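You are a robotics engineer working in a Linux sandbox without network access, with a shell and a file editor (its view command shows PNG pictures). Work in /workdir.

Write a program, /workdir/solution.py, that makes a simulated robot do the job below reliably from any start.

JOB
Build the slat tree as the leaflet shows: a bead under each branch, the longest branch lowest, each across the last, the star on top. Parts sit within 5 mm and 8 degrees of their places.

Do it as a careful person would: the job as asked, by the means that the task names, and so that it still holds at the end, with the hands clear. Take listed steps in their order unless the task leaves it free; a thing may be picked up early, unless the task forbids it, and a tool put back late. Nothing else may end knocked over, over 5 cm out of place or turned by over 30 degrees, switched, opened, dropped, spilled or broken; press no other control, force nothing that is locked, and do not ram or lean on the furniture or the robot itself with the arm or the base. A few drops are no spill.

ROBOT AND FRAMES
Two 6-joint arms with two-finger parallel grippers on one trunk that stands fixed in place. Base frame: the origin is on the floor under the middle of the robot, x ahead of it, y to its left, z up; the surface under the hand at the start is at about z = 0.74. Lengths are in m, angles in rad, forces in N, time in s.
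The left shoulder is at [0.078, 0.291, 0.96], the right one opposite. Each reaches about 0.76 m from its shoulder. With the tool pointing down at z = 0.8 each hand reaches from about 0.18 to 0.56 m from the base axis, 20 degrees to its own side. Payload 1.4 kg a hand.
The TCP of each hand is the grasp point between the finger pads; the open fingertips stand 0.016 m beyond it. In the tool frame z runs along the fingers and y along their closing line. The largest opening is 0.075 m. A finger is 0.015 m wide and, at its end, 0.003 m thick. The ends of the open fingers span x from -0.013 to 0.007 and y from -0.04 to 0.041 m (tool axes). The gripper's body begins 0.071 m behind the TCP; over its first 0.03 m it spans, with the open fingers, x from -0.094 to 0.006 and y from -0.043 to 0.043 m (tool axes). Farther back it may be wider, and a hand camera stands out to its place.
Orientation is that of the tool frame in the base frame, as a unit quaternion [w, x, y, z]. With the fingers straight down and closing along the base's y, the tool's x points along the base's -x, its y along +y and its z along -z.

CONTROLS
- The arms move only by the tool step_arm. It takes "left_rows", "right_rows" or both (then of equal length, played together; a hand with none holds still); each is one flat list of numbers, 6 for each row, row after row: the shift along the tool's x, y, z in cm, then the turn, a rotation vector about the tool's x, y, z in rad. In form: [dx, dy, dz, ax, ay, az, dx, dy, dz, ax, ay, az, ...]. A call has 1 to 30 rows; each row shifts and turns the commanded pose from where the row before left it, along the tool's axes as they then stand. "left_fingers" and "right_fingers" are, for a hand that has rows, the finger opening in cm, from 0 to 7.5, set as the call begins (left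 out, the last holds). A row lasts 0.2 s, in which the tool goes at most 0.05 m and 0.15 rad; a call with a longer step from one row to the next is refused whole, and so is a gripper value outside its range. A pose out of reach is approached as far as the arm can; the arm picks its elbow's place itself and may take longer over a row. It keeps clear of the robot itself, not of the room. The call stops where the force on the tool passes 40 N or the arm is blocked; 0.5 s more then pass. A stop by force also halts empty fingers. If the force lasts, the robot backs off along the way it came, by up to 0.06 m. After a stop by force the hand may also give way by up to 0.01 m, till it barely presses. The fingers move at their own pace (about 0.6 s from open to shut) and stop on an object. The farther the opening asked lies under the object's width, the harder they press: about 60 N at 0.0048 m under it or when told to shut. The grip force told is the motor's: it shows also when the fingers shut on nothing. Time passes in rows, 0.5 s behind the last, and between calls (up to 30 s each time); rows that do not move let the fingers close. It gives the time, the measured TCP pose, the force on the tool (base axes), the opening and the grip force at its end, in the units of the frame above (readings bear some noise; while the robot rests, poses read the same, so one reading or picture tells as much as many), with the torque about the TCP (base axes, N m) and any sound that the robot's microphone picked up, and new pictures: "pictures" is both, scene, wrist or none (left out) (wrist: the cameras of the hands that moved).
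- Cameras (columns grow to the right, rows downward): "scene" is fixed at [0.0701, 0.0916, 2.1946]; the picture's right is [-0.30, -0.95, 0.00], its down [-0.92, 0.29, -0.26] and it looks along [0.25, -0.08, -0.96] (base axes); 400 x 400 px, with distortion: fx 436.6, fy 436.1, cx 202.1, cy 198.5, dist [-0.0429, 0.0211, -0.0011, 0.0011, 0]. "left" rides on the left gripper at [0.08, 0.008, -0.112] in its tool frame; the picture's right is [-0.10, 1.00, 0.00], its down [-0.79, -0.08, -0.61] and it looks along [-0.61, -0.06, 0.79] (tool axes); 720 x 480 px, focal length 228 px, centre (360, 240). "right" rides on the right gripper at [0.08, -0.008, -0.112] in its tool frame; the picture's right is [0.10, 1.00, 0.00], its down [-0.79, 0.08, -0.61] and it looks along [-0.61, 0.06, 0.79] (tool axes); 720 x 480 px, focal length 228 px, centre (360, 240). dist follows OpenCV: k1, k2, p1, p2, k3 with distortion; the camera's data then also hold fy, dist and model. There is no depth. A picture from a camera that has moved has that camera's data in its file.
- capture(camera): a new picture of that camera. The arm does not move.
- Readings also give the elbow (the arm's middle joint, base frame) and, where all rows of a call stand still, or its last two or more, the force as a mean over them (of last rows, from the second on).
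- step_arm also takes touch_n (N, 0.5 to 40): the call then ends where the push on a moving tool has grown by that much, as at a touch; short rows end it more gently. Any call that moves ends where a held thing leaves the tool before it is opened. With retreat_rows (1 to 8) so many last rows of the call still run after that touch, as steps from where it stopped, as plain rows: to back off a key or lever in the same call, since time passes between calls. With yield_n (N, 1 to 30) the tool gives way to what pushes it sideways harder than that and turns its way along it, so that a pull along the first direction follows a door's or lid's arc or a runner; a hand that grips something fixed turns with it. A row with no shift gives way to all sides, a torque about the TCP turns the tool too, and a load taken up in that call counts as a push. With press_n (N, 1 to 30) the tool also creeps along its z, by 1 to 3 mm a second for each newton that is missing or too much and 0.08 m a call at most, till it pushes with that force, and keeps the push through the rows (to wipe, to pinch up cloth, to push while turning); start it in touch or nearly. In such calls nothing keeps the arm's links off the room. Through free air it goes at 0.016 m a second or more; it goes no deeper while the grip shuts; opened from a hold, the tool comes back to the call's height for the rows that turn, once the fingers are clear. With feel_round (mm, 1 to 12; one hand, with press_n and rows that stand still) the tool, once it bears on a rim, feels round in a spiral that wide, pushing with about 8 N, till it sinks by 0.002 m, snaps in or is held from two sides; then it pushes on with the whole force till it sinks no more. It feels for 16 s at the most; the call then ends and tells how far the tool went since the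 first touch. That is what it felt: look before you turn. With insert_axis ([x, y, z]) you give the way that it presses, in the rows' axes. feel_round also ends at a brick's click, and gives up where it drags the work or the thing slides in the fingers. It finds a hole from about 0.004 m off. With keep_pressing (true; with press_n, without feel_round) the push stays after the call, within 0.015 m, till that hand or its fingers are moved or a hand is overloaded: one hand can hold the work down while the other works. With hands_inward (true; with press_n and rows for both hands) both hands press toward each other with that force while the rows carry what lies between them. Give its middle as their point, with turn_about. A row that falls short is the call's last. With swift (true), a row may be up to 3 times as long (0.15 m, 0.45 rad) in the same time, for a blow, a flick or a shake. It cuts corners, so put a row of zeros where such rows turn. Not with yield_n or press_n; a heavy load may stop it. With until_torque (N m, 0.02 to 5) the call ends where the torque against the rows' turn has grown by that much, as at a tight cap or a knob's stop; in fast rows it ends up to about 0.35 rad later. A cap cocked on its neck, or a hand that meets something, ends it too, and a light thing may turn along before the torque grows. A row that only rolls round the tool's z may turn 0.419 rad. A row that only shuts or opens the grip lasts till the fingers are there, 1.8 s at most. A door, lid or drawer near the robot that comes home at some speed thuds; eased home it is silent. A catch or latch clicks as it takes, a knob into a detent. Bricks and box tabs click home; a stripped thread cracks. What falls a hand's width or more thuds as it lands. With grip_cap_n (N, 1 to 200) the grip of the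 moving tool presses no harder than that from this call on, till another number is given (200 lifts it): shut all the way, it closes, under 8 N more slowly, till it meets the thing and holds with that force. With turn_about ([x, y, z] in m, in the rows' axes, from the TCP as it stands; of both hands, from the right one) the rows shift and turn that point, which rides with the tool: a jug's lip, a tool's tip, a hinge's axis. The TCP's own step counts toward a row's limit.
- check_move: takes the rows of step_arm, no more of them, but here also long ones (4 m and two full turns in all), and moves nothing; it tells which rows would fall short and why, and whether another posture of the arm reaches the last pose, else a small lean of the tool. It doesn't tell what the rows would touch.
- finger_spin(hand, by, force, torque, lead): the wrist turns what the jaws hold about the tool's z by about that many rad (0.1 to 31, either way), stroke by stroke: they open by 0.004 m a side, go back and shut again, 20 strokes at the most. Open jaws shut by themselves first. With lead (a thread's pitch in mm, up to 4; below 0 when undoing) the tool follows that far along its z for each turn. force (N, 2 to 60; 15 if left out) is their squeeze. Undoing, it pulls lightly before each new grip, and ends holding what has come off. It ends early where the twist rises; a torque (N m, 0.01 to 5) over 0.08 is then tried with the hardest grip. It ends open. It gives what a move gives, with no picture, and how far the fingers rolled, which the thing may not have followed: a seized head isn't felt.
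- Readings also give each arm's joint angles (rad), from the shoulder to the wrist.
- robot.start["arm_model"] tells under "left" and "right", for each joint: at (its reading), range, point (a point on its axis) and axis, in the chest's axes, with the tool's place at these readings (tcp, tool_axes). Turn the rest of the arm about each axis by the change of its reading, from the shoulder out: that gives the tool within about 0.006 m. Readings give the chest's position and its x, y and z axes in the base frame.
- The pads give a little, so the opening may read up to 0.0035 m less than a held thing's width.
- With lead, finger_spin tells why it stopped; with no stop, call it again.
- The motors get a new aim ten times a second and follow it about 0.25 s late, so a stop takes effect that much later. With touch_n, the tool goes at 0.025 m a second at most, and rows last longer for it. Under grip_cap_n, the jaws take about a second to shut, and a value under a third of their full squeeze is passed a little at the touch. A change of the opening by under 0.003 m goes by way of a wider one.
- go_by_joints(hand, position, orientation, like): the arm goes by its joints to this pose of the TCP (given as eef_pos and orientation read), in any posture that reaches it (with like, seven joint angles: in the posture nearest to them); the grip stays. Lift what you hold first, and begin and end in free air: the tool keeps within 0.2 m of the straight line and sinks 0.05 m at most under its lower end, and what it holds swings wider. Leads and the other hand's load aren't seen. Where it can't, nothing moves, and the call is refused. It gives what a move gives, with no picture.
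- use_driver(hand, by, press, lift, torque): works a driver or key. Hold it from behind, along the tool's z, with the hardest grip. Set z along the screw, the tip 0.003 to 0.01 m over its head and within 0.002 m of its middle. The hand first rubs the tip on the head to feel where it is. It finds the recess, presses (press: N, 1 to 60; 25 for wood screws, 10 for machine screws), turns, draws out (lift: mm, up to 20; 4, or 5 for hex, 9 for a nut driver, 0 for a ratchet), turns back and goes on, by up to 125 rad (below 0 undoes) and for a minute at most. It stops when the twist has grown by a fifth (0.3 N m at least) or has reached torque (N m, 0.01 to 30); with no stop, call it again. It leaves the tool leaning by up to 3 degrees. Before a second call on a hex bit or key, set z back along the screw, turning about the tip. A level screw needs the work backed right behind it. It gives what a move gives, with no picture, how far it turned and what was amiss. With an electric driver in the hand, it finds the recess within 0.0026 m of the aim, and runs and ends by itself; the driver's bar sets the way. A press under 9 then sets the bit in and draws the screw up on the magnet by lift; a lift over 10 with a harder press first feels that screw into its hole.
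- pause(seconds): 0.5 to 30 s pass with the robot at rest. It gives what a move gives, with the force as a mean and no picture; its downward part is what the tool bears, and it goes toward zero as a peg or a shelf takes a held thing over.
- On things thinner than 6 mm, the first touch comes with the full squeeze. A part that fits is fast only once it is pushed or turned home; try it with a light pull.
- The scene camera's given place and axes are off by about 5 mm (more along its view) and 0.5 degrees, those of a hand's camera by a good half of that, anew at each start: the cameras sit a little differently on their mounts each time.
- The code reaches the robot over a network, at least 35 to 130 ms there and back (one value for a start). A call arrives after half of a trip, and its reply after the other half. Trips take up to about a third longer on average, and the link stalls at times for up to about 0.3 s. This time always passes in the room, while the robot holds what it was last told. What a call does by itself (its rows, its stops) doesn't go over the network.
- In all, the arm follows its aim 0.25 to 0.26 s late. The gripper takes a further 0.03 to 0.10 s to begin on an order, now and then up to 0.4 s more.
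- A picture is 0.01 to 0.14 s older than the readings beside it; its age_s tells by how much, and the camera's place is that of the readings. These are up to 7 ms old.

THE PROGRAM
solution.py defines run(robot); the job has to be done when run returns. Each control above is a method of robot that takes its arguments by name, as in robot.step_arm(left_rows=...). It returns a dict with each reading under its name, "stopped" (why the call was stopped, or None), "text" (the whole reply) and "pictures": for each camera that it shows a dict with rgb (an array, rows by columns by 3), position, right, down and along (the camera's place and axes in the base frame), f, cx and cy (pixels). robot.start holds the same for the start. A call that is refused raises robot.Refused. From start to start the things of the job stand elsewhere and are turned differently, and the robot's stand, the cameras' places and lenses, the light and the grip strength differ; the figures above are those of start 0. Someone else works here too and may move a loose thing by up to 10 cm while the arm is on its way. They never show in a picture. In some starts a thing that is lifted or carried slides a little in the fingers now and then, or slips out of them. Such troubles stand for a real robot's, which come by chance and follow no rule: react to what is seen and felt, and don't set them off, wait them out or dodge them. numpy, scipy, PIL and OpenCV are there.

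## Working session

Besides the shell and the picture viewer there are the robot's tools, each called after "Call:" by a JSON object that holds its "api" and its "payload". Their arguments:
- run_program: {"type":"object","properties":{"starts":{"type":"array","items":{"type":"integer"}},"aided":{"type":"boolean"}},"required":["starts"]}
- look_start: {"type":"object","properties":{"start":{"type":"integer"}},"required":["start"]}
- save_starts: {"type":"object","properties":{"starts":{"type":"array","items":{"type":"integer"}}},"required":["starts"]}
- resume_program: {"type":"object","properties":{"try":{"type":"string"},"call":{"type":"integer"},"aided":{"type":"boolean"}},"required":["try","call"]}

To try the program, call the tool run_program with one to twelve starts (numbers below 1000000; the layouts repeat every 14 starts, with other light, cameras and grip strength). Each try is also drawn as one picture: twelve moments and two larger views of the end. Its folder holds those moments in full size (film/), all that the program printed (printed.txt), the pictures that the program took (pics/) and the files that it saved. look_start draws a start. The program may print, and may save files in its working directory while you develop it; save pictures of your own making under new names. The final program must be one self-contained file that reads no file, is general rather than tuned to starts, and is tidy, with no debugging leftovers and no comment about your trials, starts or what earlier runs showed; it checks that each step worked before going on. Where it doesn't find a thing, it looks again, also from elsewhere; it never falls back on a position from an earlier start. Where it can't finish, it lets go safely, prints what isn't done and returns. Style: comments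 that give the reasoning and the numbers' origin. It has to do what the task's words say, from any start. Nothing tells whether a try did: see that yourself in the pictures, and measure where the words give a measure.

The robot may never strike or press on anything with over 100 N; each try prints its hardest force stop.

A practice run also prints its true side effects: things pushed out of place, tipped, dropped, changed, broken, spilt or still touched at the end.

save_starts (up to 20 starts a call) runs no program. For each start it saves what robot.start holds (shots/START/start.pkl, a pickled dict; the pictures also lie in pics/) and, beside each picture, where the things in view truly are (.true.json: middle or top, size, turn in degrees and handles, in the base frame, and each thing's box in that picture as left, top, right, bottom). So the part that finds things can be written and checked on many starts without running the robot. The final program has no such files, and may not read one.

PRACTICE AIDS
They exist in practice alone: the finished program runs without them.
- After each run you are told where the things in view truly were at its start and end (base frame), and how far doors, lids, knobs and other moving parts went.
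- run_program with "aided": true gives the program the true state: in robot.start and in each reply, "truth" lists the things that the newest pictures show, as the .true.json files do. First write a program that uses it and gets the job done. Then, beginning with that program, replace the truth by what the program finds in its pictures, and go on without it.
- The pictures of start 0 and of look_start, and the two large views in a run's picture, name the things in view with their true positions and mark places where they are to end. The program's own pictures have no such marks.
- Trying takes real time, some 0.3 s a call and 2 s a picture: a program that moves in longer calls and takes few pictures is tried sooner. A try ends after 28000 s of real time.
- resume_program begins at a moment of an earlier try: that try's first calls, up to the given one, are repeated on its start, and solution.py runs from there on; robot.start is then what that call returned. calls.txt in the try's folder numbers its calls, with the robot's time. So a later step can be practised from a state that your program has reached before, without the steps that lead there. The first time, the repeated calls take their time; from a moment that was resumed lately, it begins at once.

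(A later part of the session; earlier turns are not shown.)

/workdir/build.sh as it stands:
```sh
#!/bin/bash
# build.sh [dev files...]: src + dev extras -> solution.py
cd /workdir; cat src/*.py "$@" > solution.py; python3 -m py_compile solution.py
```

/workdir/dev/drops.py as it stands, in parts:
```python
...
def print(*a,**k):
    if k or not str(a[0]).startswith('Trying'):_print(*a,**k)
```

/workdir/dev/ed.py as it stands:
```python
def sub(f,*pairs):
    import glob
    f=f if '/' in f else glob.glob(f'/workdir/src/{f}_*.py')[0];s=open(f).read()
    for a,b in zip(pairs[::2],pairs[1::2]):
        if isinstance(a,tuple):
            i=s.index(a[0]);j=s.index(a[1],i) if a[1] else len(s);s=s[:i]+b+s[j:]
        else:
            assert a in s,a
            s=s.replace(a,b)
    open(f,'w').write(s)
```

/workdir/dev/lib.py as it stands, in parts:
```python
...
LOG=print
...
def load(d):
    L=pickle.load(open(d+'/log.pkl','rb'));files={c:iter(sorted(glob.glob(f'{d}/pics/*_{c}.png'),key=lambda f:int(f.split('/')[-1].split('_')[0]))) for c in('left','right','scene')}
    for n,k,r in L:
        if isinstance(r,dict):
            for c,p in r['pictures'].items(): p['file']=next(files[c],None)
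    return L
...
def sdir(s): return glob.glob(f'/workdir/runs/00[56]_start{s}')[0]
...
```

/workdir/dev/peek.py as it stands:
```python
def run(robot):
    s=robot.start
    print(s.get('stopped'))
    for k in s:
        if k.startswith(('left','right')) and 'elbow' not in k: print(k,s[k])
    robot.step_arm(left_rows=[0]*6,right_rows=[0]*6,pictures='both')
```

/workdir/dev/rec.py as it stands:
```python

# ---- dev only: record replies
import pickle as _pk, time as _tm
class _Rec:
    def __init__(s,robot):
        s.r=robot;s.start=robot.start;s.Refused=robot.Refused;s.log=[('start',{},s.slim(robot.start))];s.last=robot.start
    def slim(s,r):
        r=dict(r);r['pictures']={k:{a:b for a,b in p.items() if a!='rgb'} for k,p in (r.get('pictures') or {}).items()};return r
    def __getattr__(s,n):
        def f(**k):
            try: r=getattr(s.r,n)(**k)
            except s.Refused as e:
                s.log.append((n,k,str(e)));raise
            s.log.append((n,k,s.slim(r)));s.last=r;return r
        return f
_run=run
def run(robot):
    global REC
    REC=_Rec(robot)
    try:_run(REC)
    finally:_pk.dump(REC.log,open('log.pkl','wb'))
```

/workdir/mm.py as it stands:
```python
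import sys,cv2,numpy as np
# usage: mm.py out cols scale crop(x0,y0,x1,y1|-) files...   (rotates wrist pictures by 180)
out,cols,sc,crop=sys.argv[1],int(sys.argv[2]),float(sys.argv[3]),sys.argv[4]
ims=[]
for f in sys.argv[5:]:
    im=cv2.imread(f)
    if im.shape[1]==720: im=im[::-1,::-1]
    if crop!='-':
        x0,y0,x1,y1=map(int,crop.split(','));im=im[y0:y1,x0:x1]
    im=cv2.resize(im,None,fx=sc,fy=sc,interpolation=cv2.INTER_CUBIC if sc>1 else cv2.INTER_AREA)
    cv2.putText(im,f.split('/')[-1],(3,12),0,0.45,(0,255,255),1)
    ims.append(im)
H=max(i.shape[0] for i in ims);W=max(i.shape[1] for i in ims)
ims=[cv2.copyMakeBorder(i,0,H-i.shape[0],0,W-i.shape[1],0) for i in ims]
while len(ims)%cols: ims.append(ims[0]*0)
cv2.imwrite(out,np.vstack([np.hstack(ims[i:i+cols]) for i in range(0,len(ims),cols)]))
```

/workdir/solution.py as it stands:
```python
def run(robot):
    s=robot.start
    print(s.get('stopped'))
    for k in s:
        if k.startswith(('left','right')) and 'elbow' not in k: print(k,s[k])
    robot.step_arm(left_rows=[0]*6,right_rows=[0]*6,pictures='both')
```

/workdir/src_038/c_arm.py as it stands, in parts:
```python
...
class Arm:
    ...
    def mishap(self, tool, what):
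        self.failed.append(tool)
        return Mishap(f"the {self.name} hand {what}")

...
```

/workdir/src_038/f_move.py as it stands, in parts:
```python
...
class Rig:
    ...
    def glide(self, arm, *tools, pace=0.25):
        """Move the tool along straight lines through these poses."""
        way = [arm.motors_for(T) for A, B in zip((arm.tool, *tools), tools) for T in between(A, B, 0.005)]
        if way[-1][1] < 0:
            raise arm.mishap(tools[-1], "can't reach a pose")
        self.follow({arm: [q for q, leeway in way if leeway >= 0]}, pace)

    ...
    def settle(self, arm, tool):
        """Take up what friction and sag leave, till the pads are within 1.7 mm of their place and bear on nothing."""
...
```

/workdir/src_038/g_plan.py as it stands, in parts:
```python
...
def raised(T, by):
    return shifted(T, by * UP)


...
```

View /tmp/a.png

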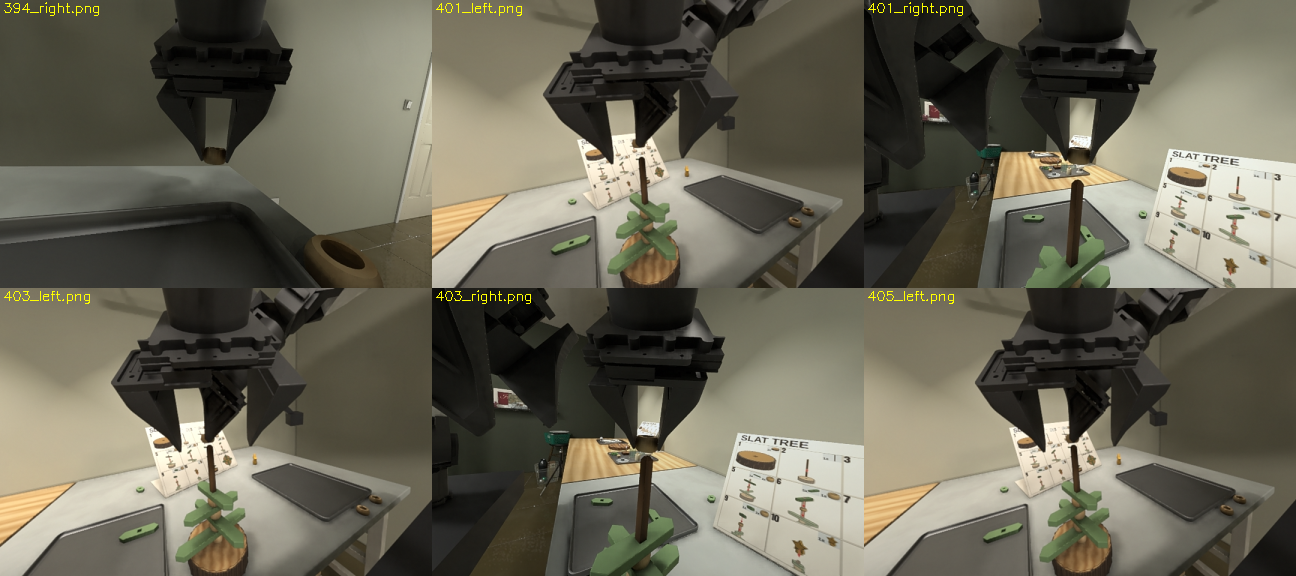

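Call:
{"api": "resume_program", "payload": {"try": "038_start77", "call": 405, "aided": true}}

```text
start 77: the program ran to its end; ended at 790 s after 1 calls; force stops 1, the hardest at 44 N; side effects: tree bead4 is still touched; picture: runs/039_start77/film.png
truly, at the start (base frame, m): log slice stand middle [0.355, 0.065, 0.758], turned 12.0 degrees; square tree trunk middle [0.445, -0.25, 0.749], turned -90.0 degrees; tree bead middle [0.691, -0.275, 0.748], turned -174.0 degrees; tree branch middle [0.397, 0.246, 0.75], turned 47.0 degrees; tree bead middle [0.301, -0.546, 0.748], turned 84.0 degrees; tree branch middle [0.555, 0.259, 0.75], turned 84.0 degrees; tree bead middle [0.405, -0.132, 0.748], turned 177.0 degrees; tree branch middle [0.536, 0.075, 0.746], turned -110.0 degrees; tree bead middle [0.597, -0.09, 0.748], turned 176.0 degrees; tree branch middle [0.497, 0.364, 0.75], turned -92.0 degrees; tree bead middle [0.269, -0.425, 0.748], turned 156.0 degrees; tree branch middle [0.493, 0.232, 0.75], turned -92.0 degrees; tree bead middle [0.266, -0.335, 0.748], turned 35.0 degrees; tree branch middle [0.369, 0.372, 0.75], turned -25.0 degrees; tree bead middle [0.322, -0.115, 0.748], turned 166.0 degrees; tree branch middle [0.75, 0.253, 0.746], turned 26.0 degrees
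truly, at the end (base frame, m): log slice stand middle [0.355, 0.07, 0.758], turned 13.0 degrees; square tree trunk middle [0.355, 0.07, 0.866], turned 14.0 degrees; tree bead middle [0.355, 0.07, 0.867], turned -105.0 degrees; tree branch middle [0.355, 0.07, 0.798], turned -77.0 degrees; tree branch middle [0.355, 0.07, 0.826], turned 13.0 degrees; tree branch middle [0.355, 0.07, 0.853], turned -77.0 degrees; tree branch middle [0.355, 0.07, 0.881], turned -165.0 degrees; tree bead middle [0.27, -0.42, 0.748], turned 156.0 degrees; tree branch middle [0.355, 0.07, 0.909], turned -76.0 degrees; tree bead middle [0.266, -0.335, 0.748], turned 35.0 degrees; tree branch middle [0.37, 0.372, 0.75], turned -25.0 degrees; tree branch middle [0.75, 0.253, 0.746], turned 26.0 degrees; tree top star middle [0.713, -0.333, 0.771], turned -26.0 degrees; tree bead tray middle [0.445, -0.345, 0.747], turned -90.0 degrees; tree branch tray middle [0.439, 0.306, 0.747], turned -92.0 degrees
stopped in row 8 (right hand): the force on the tool passed its limit at 44 N (the readings are from after the stop); the commanded pose is now the measured one
left_eef_pos [0.3412, 0.1312, 0.9541]
left_orientation [0.283, 0.569, 0.736, -0.232]
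left_contact_force [0.1, 0.2, 0.1]
left_moment [0.01, 0.03, 0.02]
left_gripper_width 0.0356
left_grip_force 0.1
left_joint angles [0.326, -0.077, 0.0, 2.091, 0.674, 0.953, -0.843]
right_eef_pos [0.2542, -0.4226, 0.7535]
right_orientation [0.286, -0.157, 0.944, 0.041]
right_contact_force [-2.0, -0.2, 4.5]
right_moment [-0.2, -0.07, -0.07]
right_gripper_width 0.0351
right_grip_force 0.1
right_joint angles [-0.775, 0.209, 0.0, 2.761, -0.131, 1.059, -1.025]
right joints allow a turn about the tool's z of [0.175, -0.873]
```

```bash
cd /workdir; ls runs/039_start77/pics runs/039_start77/film| head -30; python3 - <<'EOF'
import json,glob
for f in sorted(glob.glob('/workdir/runs/038_start77/pics/*_right.json')):
    p=json.load(open(f))['position']
    if p[0]<.22 and p[1]<-.3: print(f,p)
EOF
```

```text
runs/039_start77/film:
00_0s.png
01_26s.png
02_80s.png
03_105s.png
04_144s.png
05_208s.png
06_259s.png
07_361s.png
08_449s.png
09_557s.png
10_761s.png
11_790s.png

runs/039_start77/pics:
455_left.json
455_left.png
455_right.json
455_right.png
455_scene.json
455_scene.png
/workdir/runs/038_start77/pics/000_right.json [0.2046, -0.431, 1.0807]
/workdir/runs/038_start77/pics/010_right.json [0.2093, -0.428, 1.0827]
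/workdir/runs/038_start77/pics/452_right.json [0.1233, -0.4801, 0.8355]
/workdir/runs/038_start77/pics/459_right.json [0.1206, -0.4787, 0.9955]
/workdir/runs/038_start77/pics/461_right.json [0.2091, -0.4733, 0.9425]
/workdir/runs/038_start77/pics/464_right.json [0.1508, -0.4629, 0.9151]
```

View /workdir/runs/039_start77/film.png

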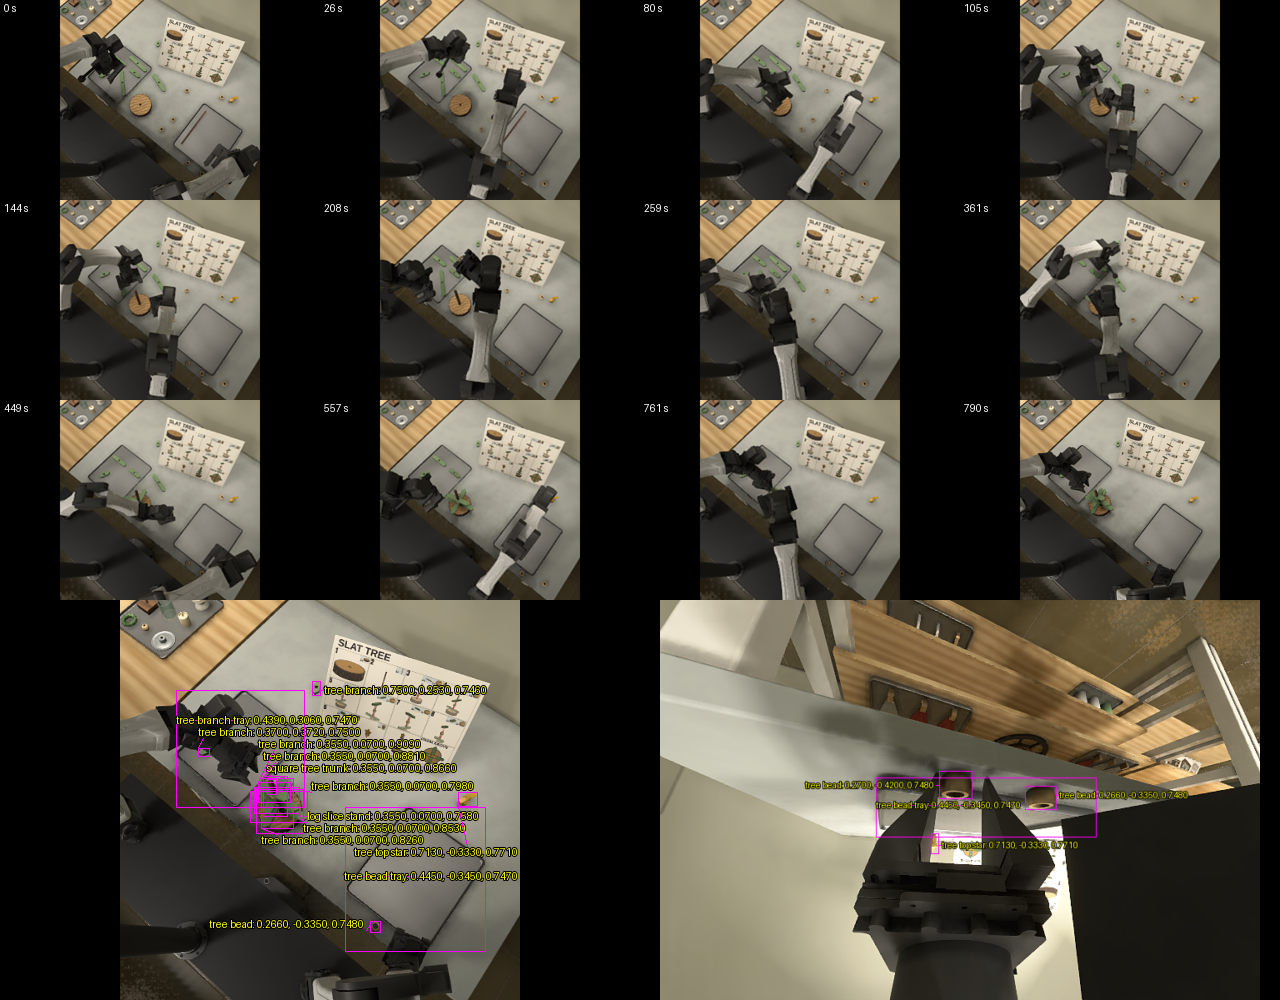

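Call:
{"api": "resume_program", "payload": {"try": "038_start80", "call": 470, "aided": true}}

```text
start 80: the program ran to its end; ended at 886 s after 1 calls; force stops 1, the hardest at 48 N; side effects: none; picture: runs/040_start80/film.png
truly, at the start (base frame, m): log slice stand middle [0.44, 0.027, 0.758], turned -2.0 degrees; square tree trunk middle [0.545, -0.2, 0.749], turned -90.0 degrees; tree bead middle [0.457, -0.083, 0.748], turned 96.0 degrees; tree branch middle [0.56, 0.4, 0.75], turned -89.0 degrees; tree bead middle [0.515, -0.089, 0.748], turned -15.0 degrees; tree branch middle [0.368, 0.356, 0.746], turned -86.0 degrees; tree bead middle [0.492, -0.291, 0.752], turned 19.0 degrees; tree branch middle [0.462, 0.385, 0.75], turned 51.0 degrees; tree bead middle [0.601, -0.327, 0.752], turned 179.0 degrees; tree branch middle [0.647, 0.465, 0.75], turned 171.0 degrees; tree bead middle [0.365, -0.271, 0.748], turned -164.0 degrees; tree branch middle [0.655, 0.127, 0.746], turned -61.0 degrees; tree bead middle [0.502, -0.398, 0.752], turned 167.0 degrees; tree branch middle [0.572, 0.167, 0.746], turned -2.0 degrees; tree bead middle [0.629, -0.278, 0.752], turned 101.0 degrees; tree branch middle [0.455, 0.144, 0.746], turned -177.0 degrees
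truly, at the end (base frame, m): log slice stand middle [0.441, 0.027, 0.758], turned 0.0 degrees; square tree trunk middle [0.441, 0.027, 0.866], turned -89.0 degrees; tree branch middle [0.441, 0.027, 0.798], turned -180.0 degrees; tree branch middle [0.441, 0.027, 0.826], turned 90.0 degrees; tree bead middle [0.441, 0.027, 0.895], turned 25.0 degrees; tree branch middle [0.441, 0.027, 0.853], turned 0.0 degrees; tree bead middle [0.441, 0.027, 0.839], turned -100.0 degrees; tree branch middle [0.441, 0.027, 0.881], turned 90.0 degrees; tree bead middle [0.365, -0.271, 0.748], turned -164.0 degrees; tree branch middle [0.441, 0.027, 0.909], turned 3.0 degrees; tree bead middle [0.441, 0.027, 0.923], turned -98.0 degrees; tree branch middle [0.441, 0.027, 0.937], turned -89.0 degrees; tree branch middle [0.455, 0.144, 0.746], turned -177.0 degrees; tree top star middle [0.731, -0.279, 0.771], turned -127.0 degrees; tree bead tray middle [0.545, -0.295, 0.747], turned -90.0 degrees; tree branch tray middle [0.56, 0.4, 0.747], turned -89.0 degrees
stopped in row 9 (right hand): the force on the tool passed its limit at 48 N (the readings are from after the stop); the commanded pose is now the measured one
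left_eef_pos [0.4376, 0.081, 0.9932]
left_orientation [0.327, 0.648, 0.632, -0.272]
left_contact_force [-0.1, -0.3, 0.2]
left_moment [-0.01, 0.0, -0.02]
left_gripper_width 0.036
left_grip_force 0.1
left_joint angles [0.318, 0.312, 0.0, 1.543, 0.852, 0.782, -1.094]
right_eef_pos [0.3541, -0.2678, 0.769]
right_orientation [0.382, 0.116, 0.916, -0.034]
right_contact_force [-9.2, -1.1, 15.1]
right_moment [0.43, 0.18, 0.24]
right_gripper_width 0.0486
right_grip_force 0.1
right_joint angles [0.23, 0.278, 0.0, 2.812, -0.684, 1.881, 0.363]
right joints allow a turn about the tool's z of [1.745, -2.618]
```

```bash
cd /workdir; cp final_038.py solution.py; ls runs/040_start80/pics; python3 - <<'EOF'
import json,glob
for f in sorted(glob.glob('/workdir/runs/038_start80/pics/*_right.json'))+glob.glob('/workdir/runs/040_start80/pics/*_right.json')+glob.glob('/workdir/runs/039_start77/pics/*_right.json'):
    p=json.load(open(f))['position']
    if p[0]<.26 and p[1]<-.1: print(f,p)
EOF
python3 mm.py /tmp/a.png 2 1 - runs/040_start80/pics/*_right.png runs/040_start80/pics/*_scene.png runs/038_start77/pics/452_right.png runs/039_start77/pics/455_right.png
```

```text
521_left.json
521_left.png
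521_right.json
521_right.png
521_scene.json
521_scene.png
/workdir/runs/038_start80/pics/000_right.json [0.1947, -0.4437, 1.081]
/workdir/runs/038_start80/pics/004_right.json [0.2187, -0.1759, 1.0926]
/workdir/runs/038_start80/pics/010_right.json [0.209, -0.4263, 1.0836]
/workdir/runs/038_start80/pics/031_right.json [0.2541, -0.3602, 1.0618]
/workdir/runs/038_start80/pics/234_right.json [0.2459, -0.1213, 1.1101]
/workdir/runs/038_start80/pics/236_right.json [0.2459, -0.1213, 1.1101]
/workdir/runs/038_start80/pics/238_right.json [0.2459, -0.1213, 1.1102]
/workdir/runs/038_start80/pics/240_right.json [0.2459, -0.1213, 1.1103]
/workdir/runs/038_start80/pics/242_right.json [0.2459, -0.1214, 1.1103]
/workdir/runs/038_start80/pics/245_right.json [0.2459, -0.1214, 1.1103]
/workdir/runs/038_start80/pics/247_right.json [0.2459, -0.1214, 1.1103]
/workdir/runs/038_start80/pics/250_right.json [0.2459, -0.1214, 1.1104]
/workdir/runs/038_start80/pics/362_right.json [0.2494, -0.12, 1.1079]
/workdir/runs/038_start80/pics/364_right.json [0.2494, -0.12, 1.108]
/workdir/runs/038_start80/pics/366_right.json [0.2494, -0.12, 1.1081]
/workdir/runs/038_start80/pics/371_right.json [0.2543, -0.1326, 1.1069]
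/workdir/runs/038_start80/pics/373_right.json [0.2542, -0.1327, 1.1069]
/workdir/runs/038_start80/pics/375_right.json [0.2542, -0.1328, 1.1068]
/workdir/runs/038_start80/pics/377_right.json [0.2541, -0.1328, 1.1068]
/workdir/runs/038_start80/pics/379_right.json [0.2541, -0.1329, 1.1068]
/workdir/runs/038_start80/pics/381_right.json [0.2541, -0.1329, 1.1067]
/workdir/runs/038_start80/pics/383_right.json [0.254, -0.133, 1.1067]
/workdir/runs/038_start80/pics/385_right.json [0.254, -0.1331, 1.1067]
/workdir/runs/038_start80/pics/388_right.json [0.2539, -0.1331, 1.1067]
/workdir/runs/038_start80/pics/390_right.json [0.2539, -0.1331, 1.1068]
/workdir/runs/038_start80/pics/392_right.json [0.2539, -0.1331, 1.1068]
/workdir/runs/038_start80/pics/395_right.json [0.2539, -0.1332, 1.1068]
/workdir/runs/038_start80/pics/499_right.json [0.248, -0.1208, 1.1095]
/workdir/runs/038_start80/pics/501_right.json [0.248, -0.1207, 1.1097]
/workdir/runs/038_start80/pics/503_right.json [0.248, -0.1207, 1.1097]
/workdir/runs/038_start80/pics/505_right.json [0.248, -0.1207, 1.1098]
/workdir/runs/038_start80/pics/508_right.json [0.2479, -0.1207, 1.1099]
/workdir/runs/038_start80/pics/510_right.json [0.2479, -0.1207, 1.1099]
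/workdir/runs/038_start80/pics/512_right.json [0.2479, -0.1207, 1.1099]
/workdir/runs/038_start80/pics/515_right.json [0.2478, -0.1208, 1.11]
/workdir/runs/038_start80/pics/518_right.json [0.2056, -0.2362, 0.8242]
/workdir/runs/038_start80/pics/525_right.json [0.2043, -0.2694, 0.9899]
/workdir/runs/038_start80/pics/529_right.json [0.2367, -0.1601, 0.8752]
/workdir/runs/038_start80/pics/533_right.json [0.2068, -0.2067, 0.8107]
/workdir/runs/038_start80/pics/541_right.json [0.2122, -0.207, 0.8123]
/workdir/runs/040_start80/pics/521_right.json [0.2206, -0.2433, 0.7913]
/workdir/runs/039_start77/pics/455_right.json [0.1338, -0.4704, 0.8045]
```

View /tmp/a.png

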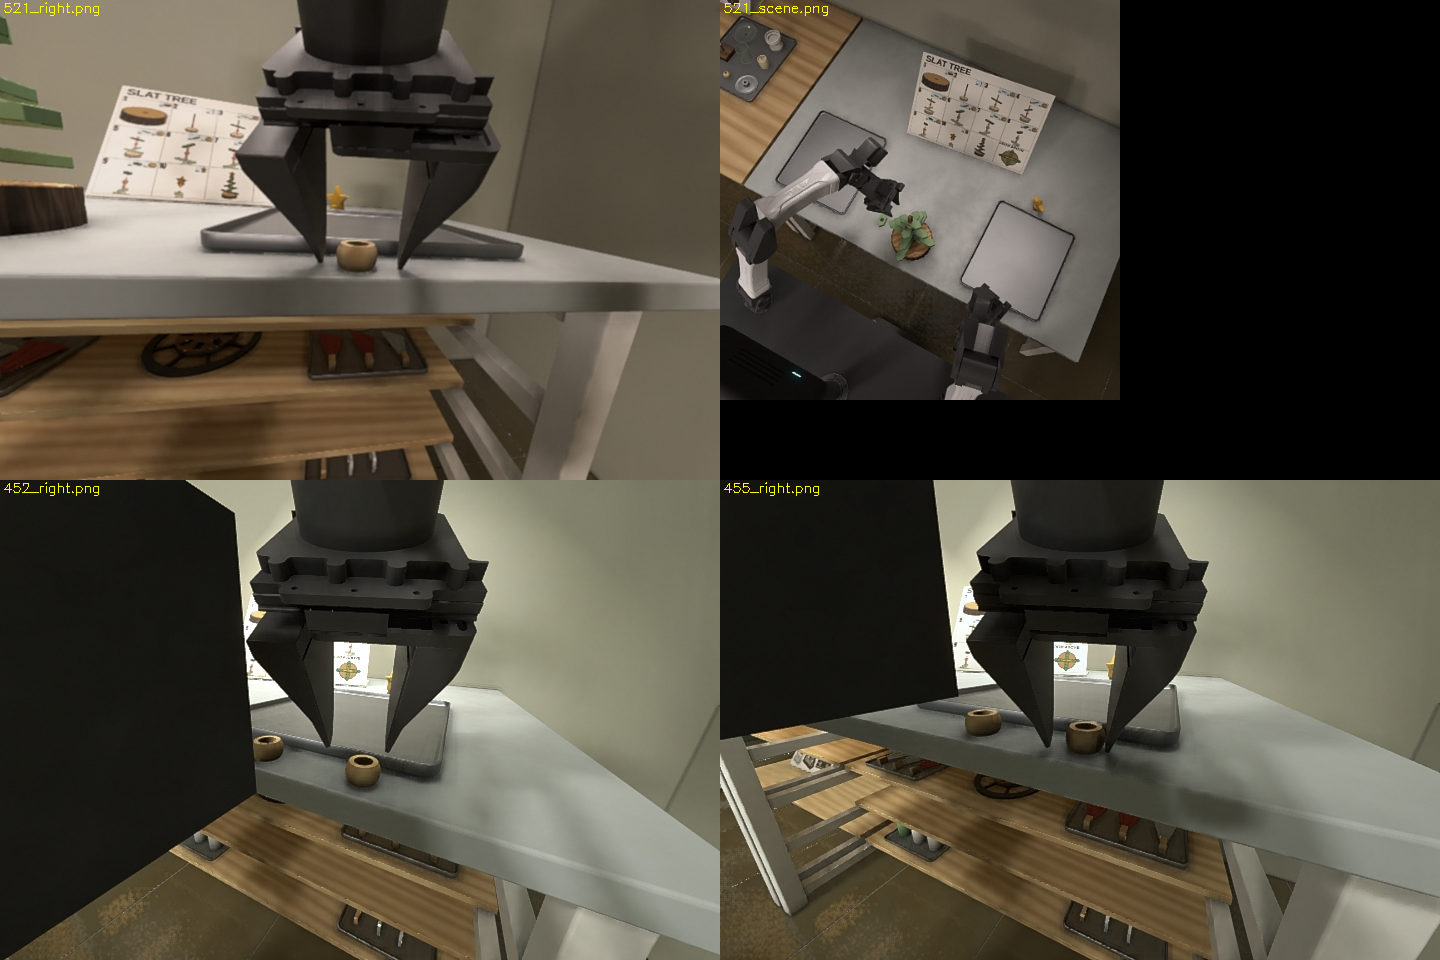

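```bash
cd /workdir; cat > dev/s9.py <<'EOF'
import glob,re,numpy as np
np.set_printoptions(precision=1,suppress=True,linewidth=190)
rows=[]
for f in sorted(glob.glob('/workdir/runs/03[3-7]_*/log.txt')):
    prev='';what=''
    for l in open(f):
        t=l.split()
        if len(t)>2 and t[2] in('take','put','push'):what=' '.join(t[2:6])
        if len(t)>2 and t[2]=='settle' and prev!='settle':
            v=[float(x) for x in re.findall(r'-?\d+\.?\d*(?:e-?\d+)?',l.split('settle')[1])]
            if what.startswith('take'):rows.append(v)
            if v[5]>12 or v[2]<-3: print(f[14:26],t[0],what,v)
        prev=t[2] if len(t)>2 else ''
r=np.array(rows);print(len(r));print(np.percentile(r,[0,1,5,25,50,75,95,99,100],axis=0))
EOF
python3 dev/s9.py; cat dev/rp.py; sed -n 12,60p dev/lib.py
```

```text
033_start52/ [474 take bead right 42.0 [-3.71, -1.74, -0.7, -5.5, 0.0, 13.9]
033_start57/ [106 take 180 mm branch [-1.96, 2.63, -0.57, -6.7, 0.8, 14.1]
033_start58/ [305 take 136 mm branch [-0.04, 0.83, -1.97, -5.9, -10.3, 25.2]
036_start67/ [127 take 180 mm branch [-0.14, 0.47, -0.39, -5.3, -3.1, 14.0]
037_start71/ [567 take 92 mm branch [-2.55, 1.04, -1.61, -11.2, 4.9, 20.4]
037_start75/ [645 take star right 47.0 [-0.69, 0.99, -3.29, -3.0, 0.8, 2.5]
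532
[[ -5.1  -5.8  -3.3 -14.4 -10.5   1.2]
 [ -4.1  -3.3  -2.1 -12.5  -9.    1.7]
 [ -2.8  -1.9  -1.6  -8.9  -4.6   2.2]
 [ -1.2  -0.6  -0.5  -3.7  -0.9   2.9]
 [ -0.3   0.    0.3  -1.6   0.    3.3]
 [  0.6   0.8   1.1  -0.4   0.9   3.9]
 [  2.    2.    2.5   0.7   3.7   5.7]
 [  3.1   2.8   3.9   1.8   6.2  10.2]
 [  4.6   3.7   5.7   9.8  10.5  25.2]]
"""Replay: run the current source against a recorded run's replies (no robot); stops where the calls differ."""
from lib import *
import lib
class Stop(BaseException):pass
class Replay:
    class Refused(Exception):pass
    def __init__(s,d,upto):
        s.L=load(d);s.i=0;s.upto=upto;s.start=s.get(0)
    def get(s,i):
        r=s.L[i][2]
        if isinstance(r,str):raise s.Refused(r)
        s.last=dict(r,pictures={c:pic(p) for c,p in r['pictures'].items()});return s.last
    def __getattr__(s,n):
        def f(**k):
            s.i+=1
            if s.i>s.upto or s.i>=len(s.L):raise Stop
            n0,k0,_=s.L[s.i]
            if n0!=n or set(k)!=set(k0) or any(np.shape(k[a])!=np.shape(k0[a]) or (not isinstance(k[a],str) and not np.allclose(k[a],k0[a],atol=.05)) for a in k):print('DIFFERS at',s.i);raise Stop
            return s.get(s.i)
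        return f
def replay(d,upto,log=False):
    R=Replay('/workdir/runs/'+d,upto);B=Builder(R);lib.SHOW=lambda *a:0;lib.LOG=(lambda *a:print(R.i,*a)) if log else lambda *a:0
    try:B.build()
    except Stop:pass
    return B
if __name__=='__main__':
    B=replay(sys.argv[1],int(sys.argv[2]))
    for a in B.arms:print(a.name,a.errors['zero']/DEG,a.errors['sag']/DEG,a.errors['foot'])
    return L
def pic(p): return dict(p,rgb=cv2.imread(p['file'])[...,::-1].copy())
def sdir(s): return glob.glob(f'/workdir/runs/00[56]_start{s}')[0]
def truth(L):
    out={}
    for n,k,r in L:
        for t in r.get('truth',[]): out[(t['name'],tuple(t['centre']))]=t
    return list(out.values())
def survey_views(s):
    L=load(sdir(s));st=L[0][2];arms=[Arm(n,st) for n in('left','right')]
    yield arms,truth(L)
    for n,k,r in L:
        for a in arms:
            for row in np.reshape(k.get(a.name+'_rows',[]),(-1,6)): a.aim=a.aim@pose(rot(row[3:]),row[:3]/100)
            a.now=Posture(a,r,a.now)
            if k:a.now.lag=a.solve(a.aim)[0]-a.now.q
        for a,o in zip(arms,arms[::-1]): yield View(a,pic(r['pictures'][a.name]),o)
def draw(view,parts,marks=(),sc=2,rgb=None):
    m=view.maps;g=m[...,0];im=np.dstack([g*np.exp(-m[...,2]),g,g*np.exp(m[...,1])]).clip(0,255).astype(np.uint8)
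    im=cv2.resize(im,None,fx=sc,fy=sc,interpolation=cv2.INTER_CUBIC)
    for p in parts:
        for so,T in (p.pieces() if hasattr(p,'pieces') else [p]):
            P=apply(T,so.corners)
            if view.ahead(P)[:,2].min()>.01: cv2.polylines(im,[np.int32(((hull_of(view.project(P))+.5)*sc-.5)*8)],True,(255,0,255),1,cv2.LINE_AA,3)
    for k in marks:
        if k.view is view:
            for u in k.pixels: cv2.circle(im,tuple(np.int32((u+.5)*sc)),1,(255,255,0),-1)
    return im[::-1,::-1].copy()
def calibrated(s):
    G=survey_views(s);arms,tr=next(G);c=pickle.load(open(f'/workdir/dev/cal{s}.pkl','rb'))
    for a,x in zip(arms,c['x']):a.x=x;a.update()
    V=list(G)
    for v,x in zip(V,c['vx']):v.x=x;v.update()
    S=Scene();S.parts=[Part(KIT[k],T) for k,T in c['parts']];S.trays=c['trays'];S.boards=c['boards']
    return arms,V,S,tr
```

```bash
cd /workdir; cp dev/peek.py solution.py; sed -i 's/    print(s.get(.stopped.))/    print(s.get("text")[:400])/' solution.py
```

```text
(no output)
```

Call:
{"api": "resume_program", "payload": {"try": "038_start78", "call": 56, "aided": true}}

```text
start 78: the program ran to its end; ended at 139 s after 1 calls; force stops 0; side effects: none; picture: runs/041_start78/film.png
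truly, at the start (base frame, m): log slice stand middle [0.461, -0.004, 0.758], turned -13.0 degrees; square tree trunk middle [0.495, -0.15, 0.749], turned -90.0 degrees; tree bead middle [0.346, -0.02, 0.748], turned 2.0 degrees; tree branch middle [0.669, 0.055, 0.746], turned 85.0 degrees; tree bead middle [0.502, -0.41, 0.748], turned -98.0 degrees; tree branch middle [0.607, 0.425, 0.75], turned -90.0 degrees; tree bead middle [0.35, -0.433, 0.748], turned 77.0 degrees; tree branch middle [0.345, 0.137, 0.746], turned -99.0 degrees; tree bead middle [0.738, -0.226, 0.748], turned 68.0 degrees; tree branch middle [0.581, 0.608, 0.746], turned -12.0 degrees; tree bead middle [0.482, -0.197, 0.752], turned 57.0 degrees; tree branch middle [0.601, 0.201, 0.746], turned -106.0 degrees; tree bead middle [0.313, -0.17, 0.748], turned 52.0 degrees; tree branch middle [0.318, 0.445, 0.746], turned -74.0 degrees; tree bead middle [0.599, -0.041, 0.748], turned -106.0 degrees; tree branch middle [0.498, 0.195, 0.746], turned 72.0 degrees
truly, at the end (base frame, m): log slice stand middle [0.463, -0.003, 0.758], turned -13.0 degrees; square tree trunk middle [0.462, -0.004, 0.867], turned -104.0 degrees; tree bead middle [0.346, -0.02, 0.748], turned 2.0 degrees; tree branch middle [0.669, 0.055, 0.746], turned 85.0 degrees; tree bead middle [0.502, -0.41, 0.748], turned -98.0 degrees; tree bead middle [0.35, -0.433, 0.748], turned 77.0 degrees; tree branch middle [0.345, 0.137, 0.746], turned -99.0 degrees; tree bead middle [0.738, -0.226, 0.748], turned 68.0 degrees; tree branch middle [0.581, 0.608, 0.746], turned -12.0 degrees; tree bead middle [0.482, -0.197, 0.752], turned 57.0 degrees; tree branch middle [0.601, 0.201, 0.746], turned -106.0 degrees; tree bead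 middle [0.313, -0.17, 0.748], turned 52.0 degrees; tree branch middle [0.318, 0.445, 0.746], turned -74.0 degrees; tree bead middle [0.599, -0.041, 0.748], turned -106.0 degrees; tree branch middle [0.498, 0.195, 0.746], turned 72.0 degrees; tree top star middle [0.577, -0.269, 0.775], turned -57.0 degrees
t: 138.5
left_eef_pos: [0.4817, 0.1098, 0.9103]
left_orientation: [0.276, 0.688, 0.58, -0.338]
left_contact_force: [-0.7, -0.2, 0.2]
left_moment: [0.09, 0.03, 0.03]
left_gripper_width: 0.0751
left_grip_force: 0.0
left_joint angles: [0.197, 0.745, 0.0, 1.196, 1.185, 0.667, -1.534]
left_elbow: [0.2562, 0.2619, 1.1517]
right_eef_pos: [0.381, -0.0495, 1.0321]
right_orientation: [0.696, 0.142, 0.685, -
left_eef_pos [0.4817, 0.1098, 0.9103]
left_orientation [0.276, 0.688, 0.58, -0.338]
left_contact_force [-0.7, -0.2, 0.2]
left_moment [0.09, 0.03, 0.03]
left_gripper_width 0.0751
left_grip_force 0.0
left_joint angles [0.197, 0.745, 0.0, 1.196, 1.185, 0.667, -1.534]
right_eef_pos [0.381, -0.0495, 1.0321]
right_orientation [0.696, 0.142, 0.685, -0.162]
right_contact_force [8.4, 3.7, 0.0]
right_moment [-1.15, 0.58, 0.07]
right_gripper_width 0.0219
right_grip_force 0.0
right_joint angles [1.086, 0.33, 0.0, 2.201, -1.353, 3.084, -0.417]
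right joints allow a turn about the tool's z of [2.094, -1.396]
```

```bash
cd /workdir; cp final_038.py solution.py; ls runs/041_start78/pics;  ls runs/038_start78/pics | grep png | grep "^06\|^07\|^08" | tr '\n' ' '; python3 mm.py /tmp/a.png 3 0.7 - runs/041_start78/pics/*_right.png runs/041_start78/pics/*_left.png runs/041_start78/pics/*_scene.png
```

```text
075_left.json
075_left.png
075_right.json
075_right.png
075_scene.json
075_scene.png
060_left.png 060_right.png 066_left.png 066_right.png 067_left.png 067_right.png 071_left.png 071_right.png 081_right.png 087_right.png 
```

View /tmp/a.png

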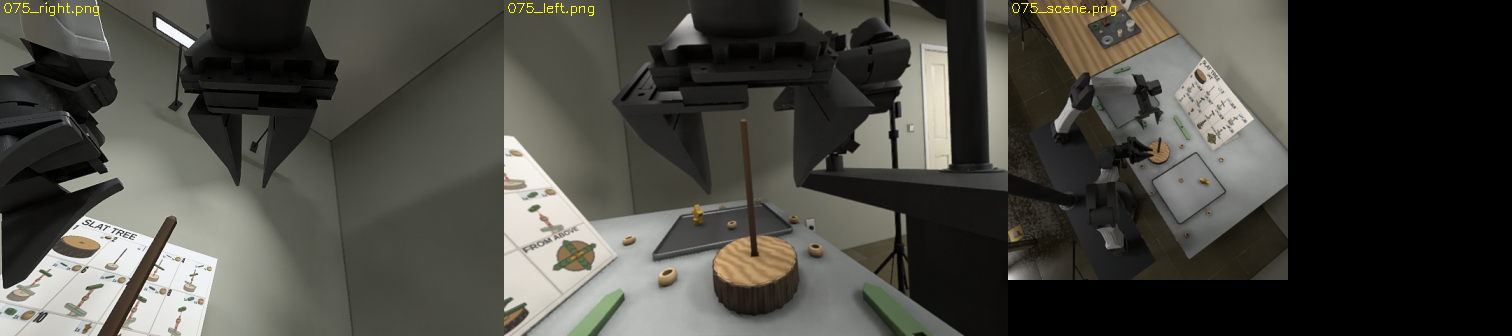

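```bash
cd /workdir/dev; python3 - <<'EOF'
from lib import *
st=load(sdir(0))[0][2];print(Arm('right',st).limits)
EOF
cat > e26.py <<'EOF'
from ed import sub
sub('f',
'''BEARING = 7.5''','''DETOUR_MARGIN = np.array([0.02, 0.02, 0.02, 0.02, 0.25, 0.02])  # at the fifth joint's ends two wrist axes line up
BEARING = 7.5''',
'''via.clip(arm.limits[:, 0] + 0.02, arm.limits[:, 1] - 0.02)''','''via.clip(arm.limits[:, 0] + DETOUR_MARGIN, arm.limits[:, 1] - DETOUR_MARGIN)''',
'''    def settle(self, arm, tool):
        """Take up what friction and sag leave, till the pads are within 1.7 mm of their place and bear on nothing."""''',
'''    def settle(self, arm, tool, within=0.0017):
        """Take up what friction and sag leave, till the pads are that near their place and bear on nothing."""''',
'''LOG('settle', miss''','''LOG('settle' if within < 0.002 else 'over', miss''',
'''(0.0017 if left else 0.004)''','''(within if left else 0.004)''',
'''            self.glide(arm, raised(tool, 0.008 * (left < 3 and not bears)), tool)
        raise arm.mishap(tool, "is held up")
''','''            self.glide(arm, raised(tool, 0.008 * (left < 3 and not bears)), tool, pace=CREEP)
        raise arm.mishap(tool, "is held up")

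    def descend(self, arm, over, tool):
        """Line the hand up over a pose on the table, where a miss touches nothing, and creep down to it."""
        self.glide(arm, over)
        self.settle(arm, over, 0.0025)
        self.glide(arm, tool, pace=CREEP)
        self.settle(arm, tool)
''',
'''REARMOST = 0.1 ''','''CREEP = 0.04  # a pace, as a share of that: at these 8 mm/s a touch is no knock
REARMOST = 0.1 ''')
sub('h',
'''            self.glide(arm, over, tool)
            self.settle(arm, tool)
''','''            self.descend(arm, over, tool)
''')
EOF
python3 e26.py; cd ..; python3 final.py long; grep -n "descend" solution.py; ./build.sh dev/dbg.py dev/rec.py
```

```text
[[-2.583  3.019]
 [-1.536  2.059]
 [ 0.035  3.054]
 [-1.536  1.536]
 [ 0.035  3.107]
 [-2.059  2.059]]
2319 lines; over 120: 0 over 130: 0 max 120
unused top {'run'}
unused methods set()
unused attrs set()
1363:    def descend(self, arm, over, tool):
2033:            self.descend(arm, over, tool)
2057:            self.descend(arm, over, tool)
```

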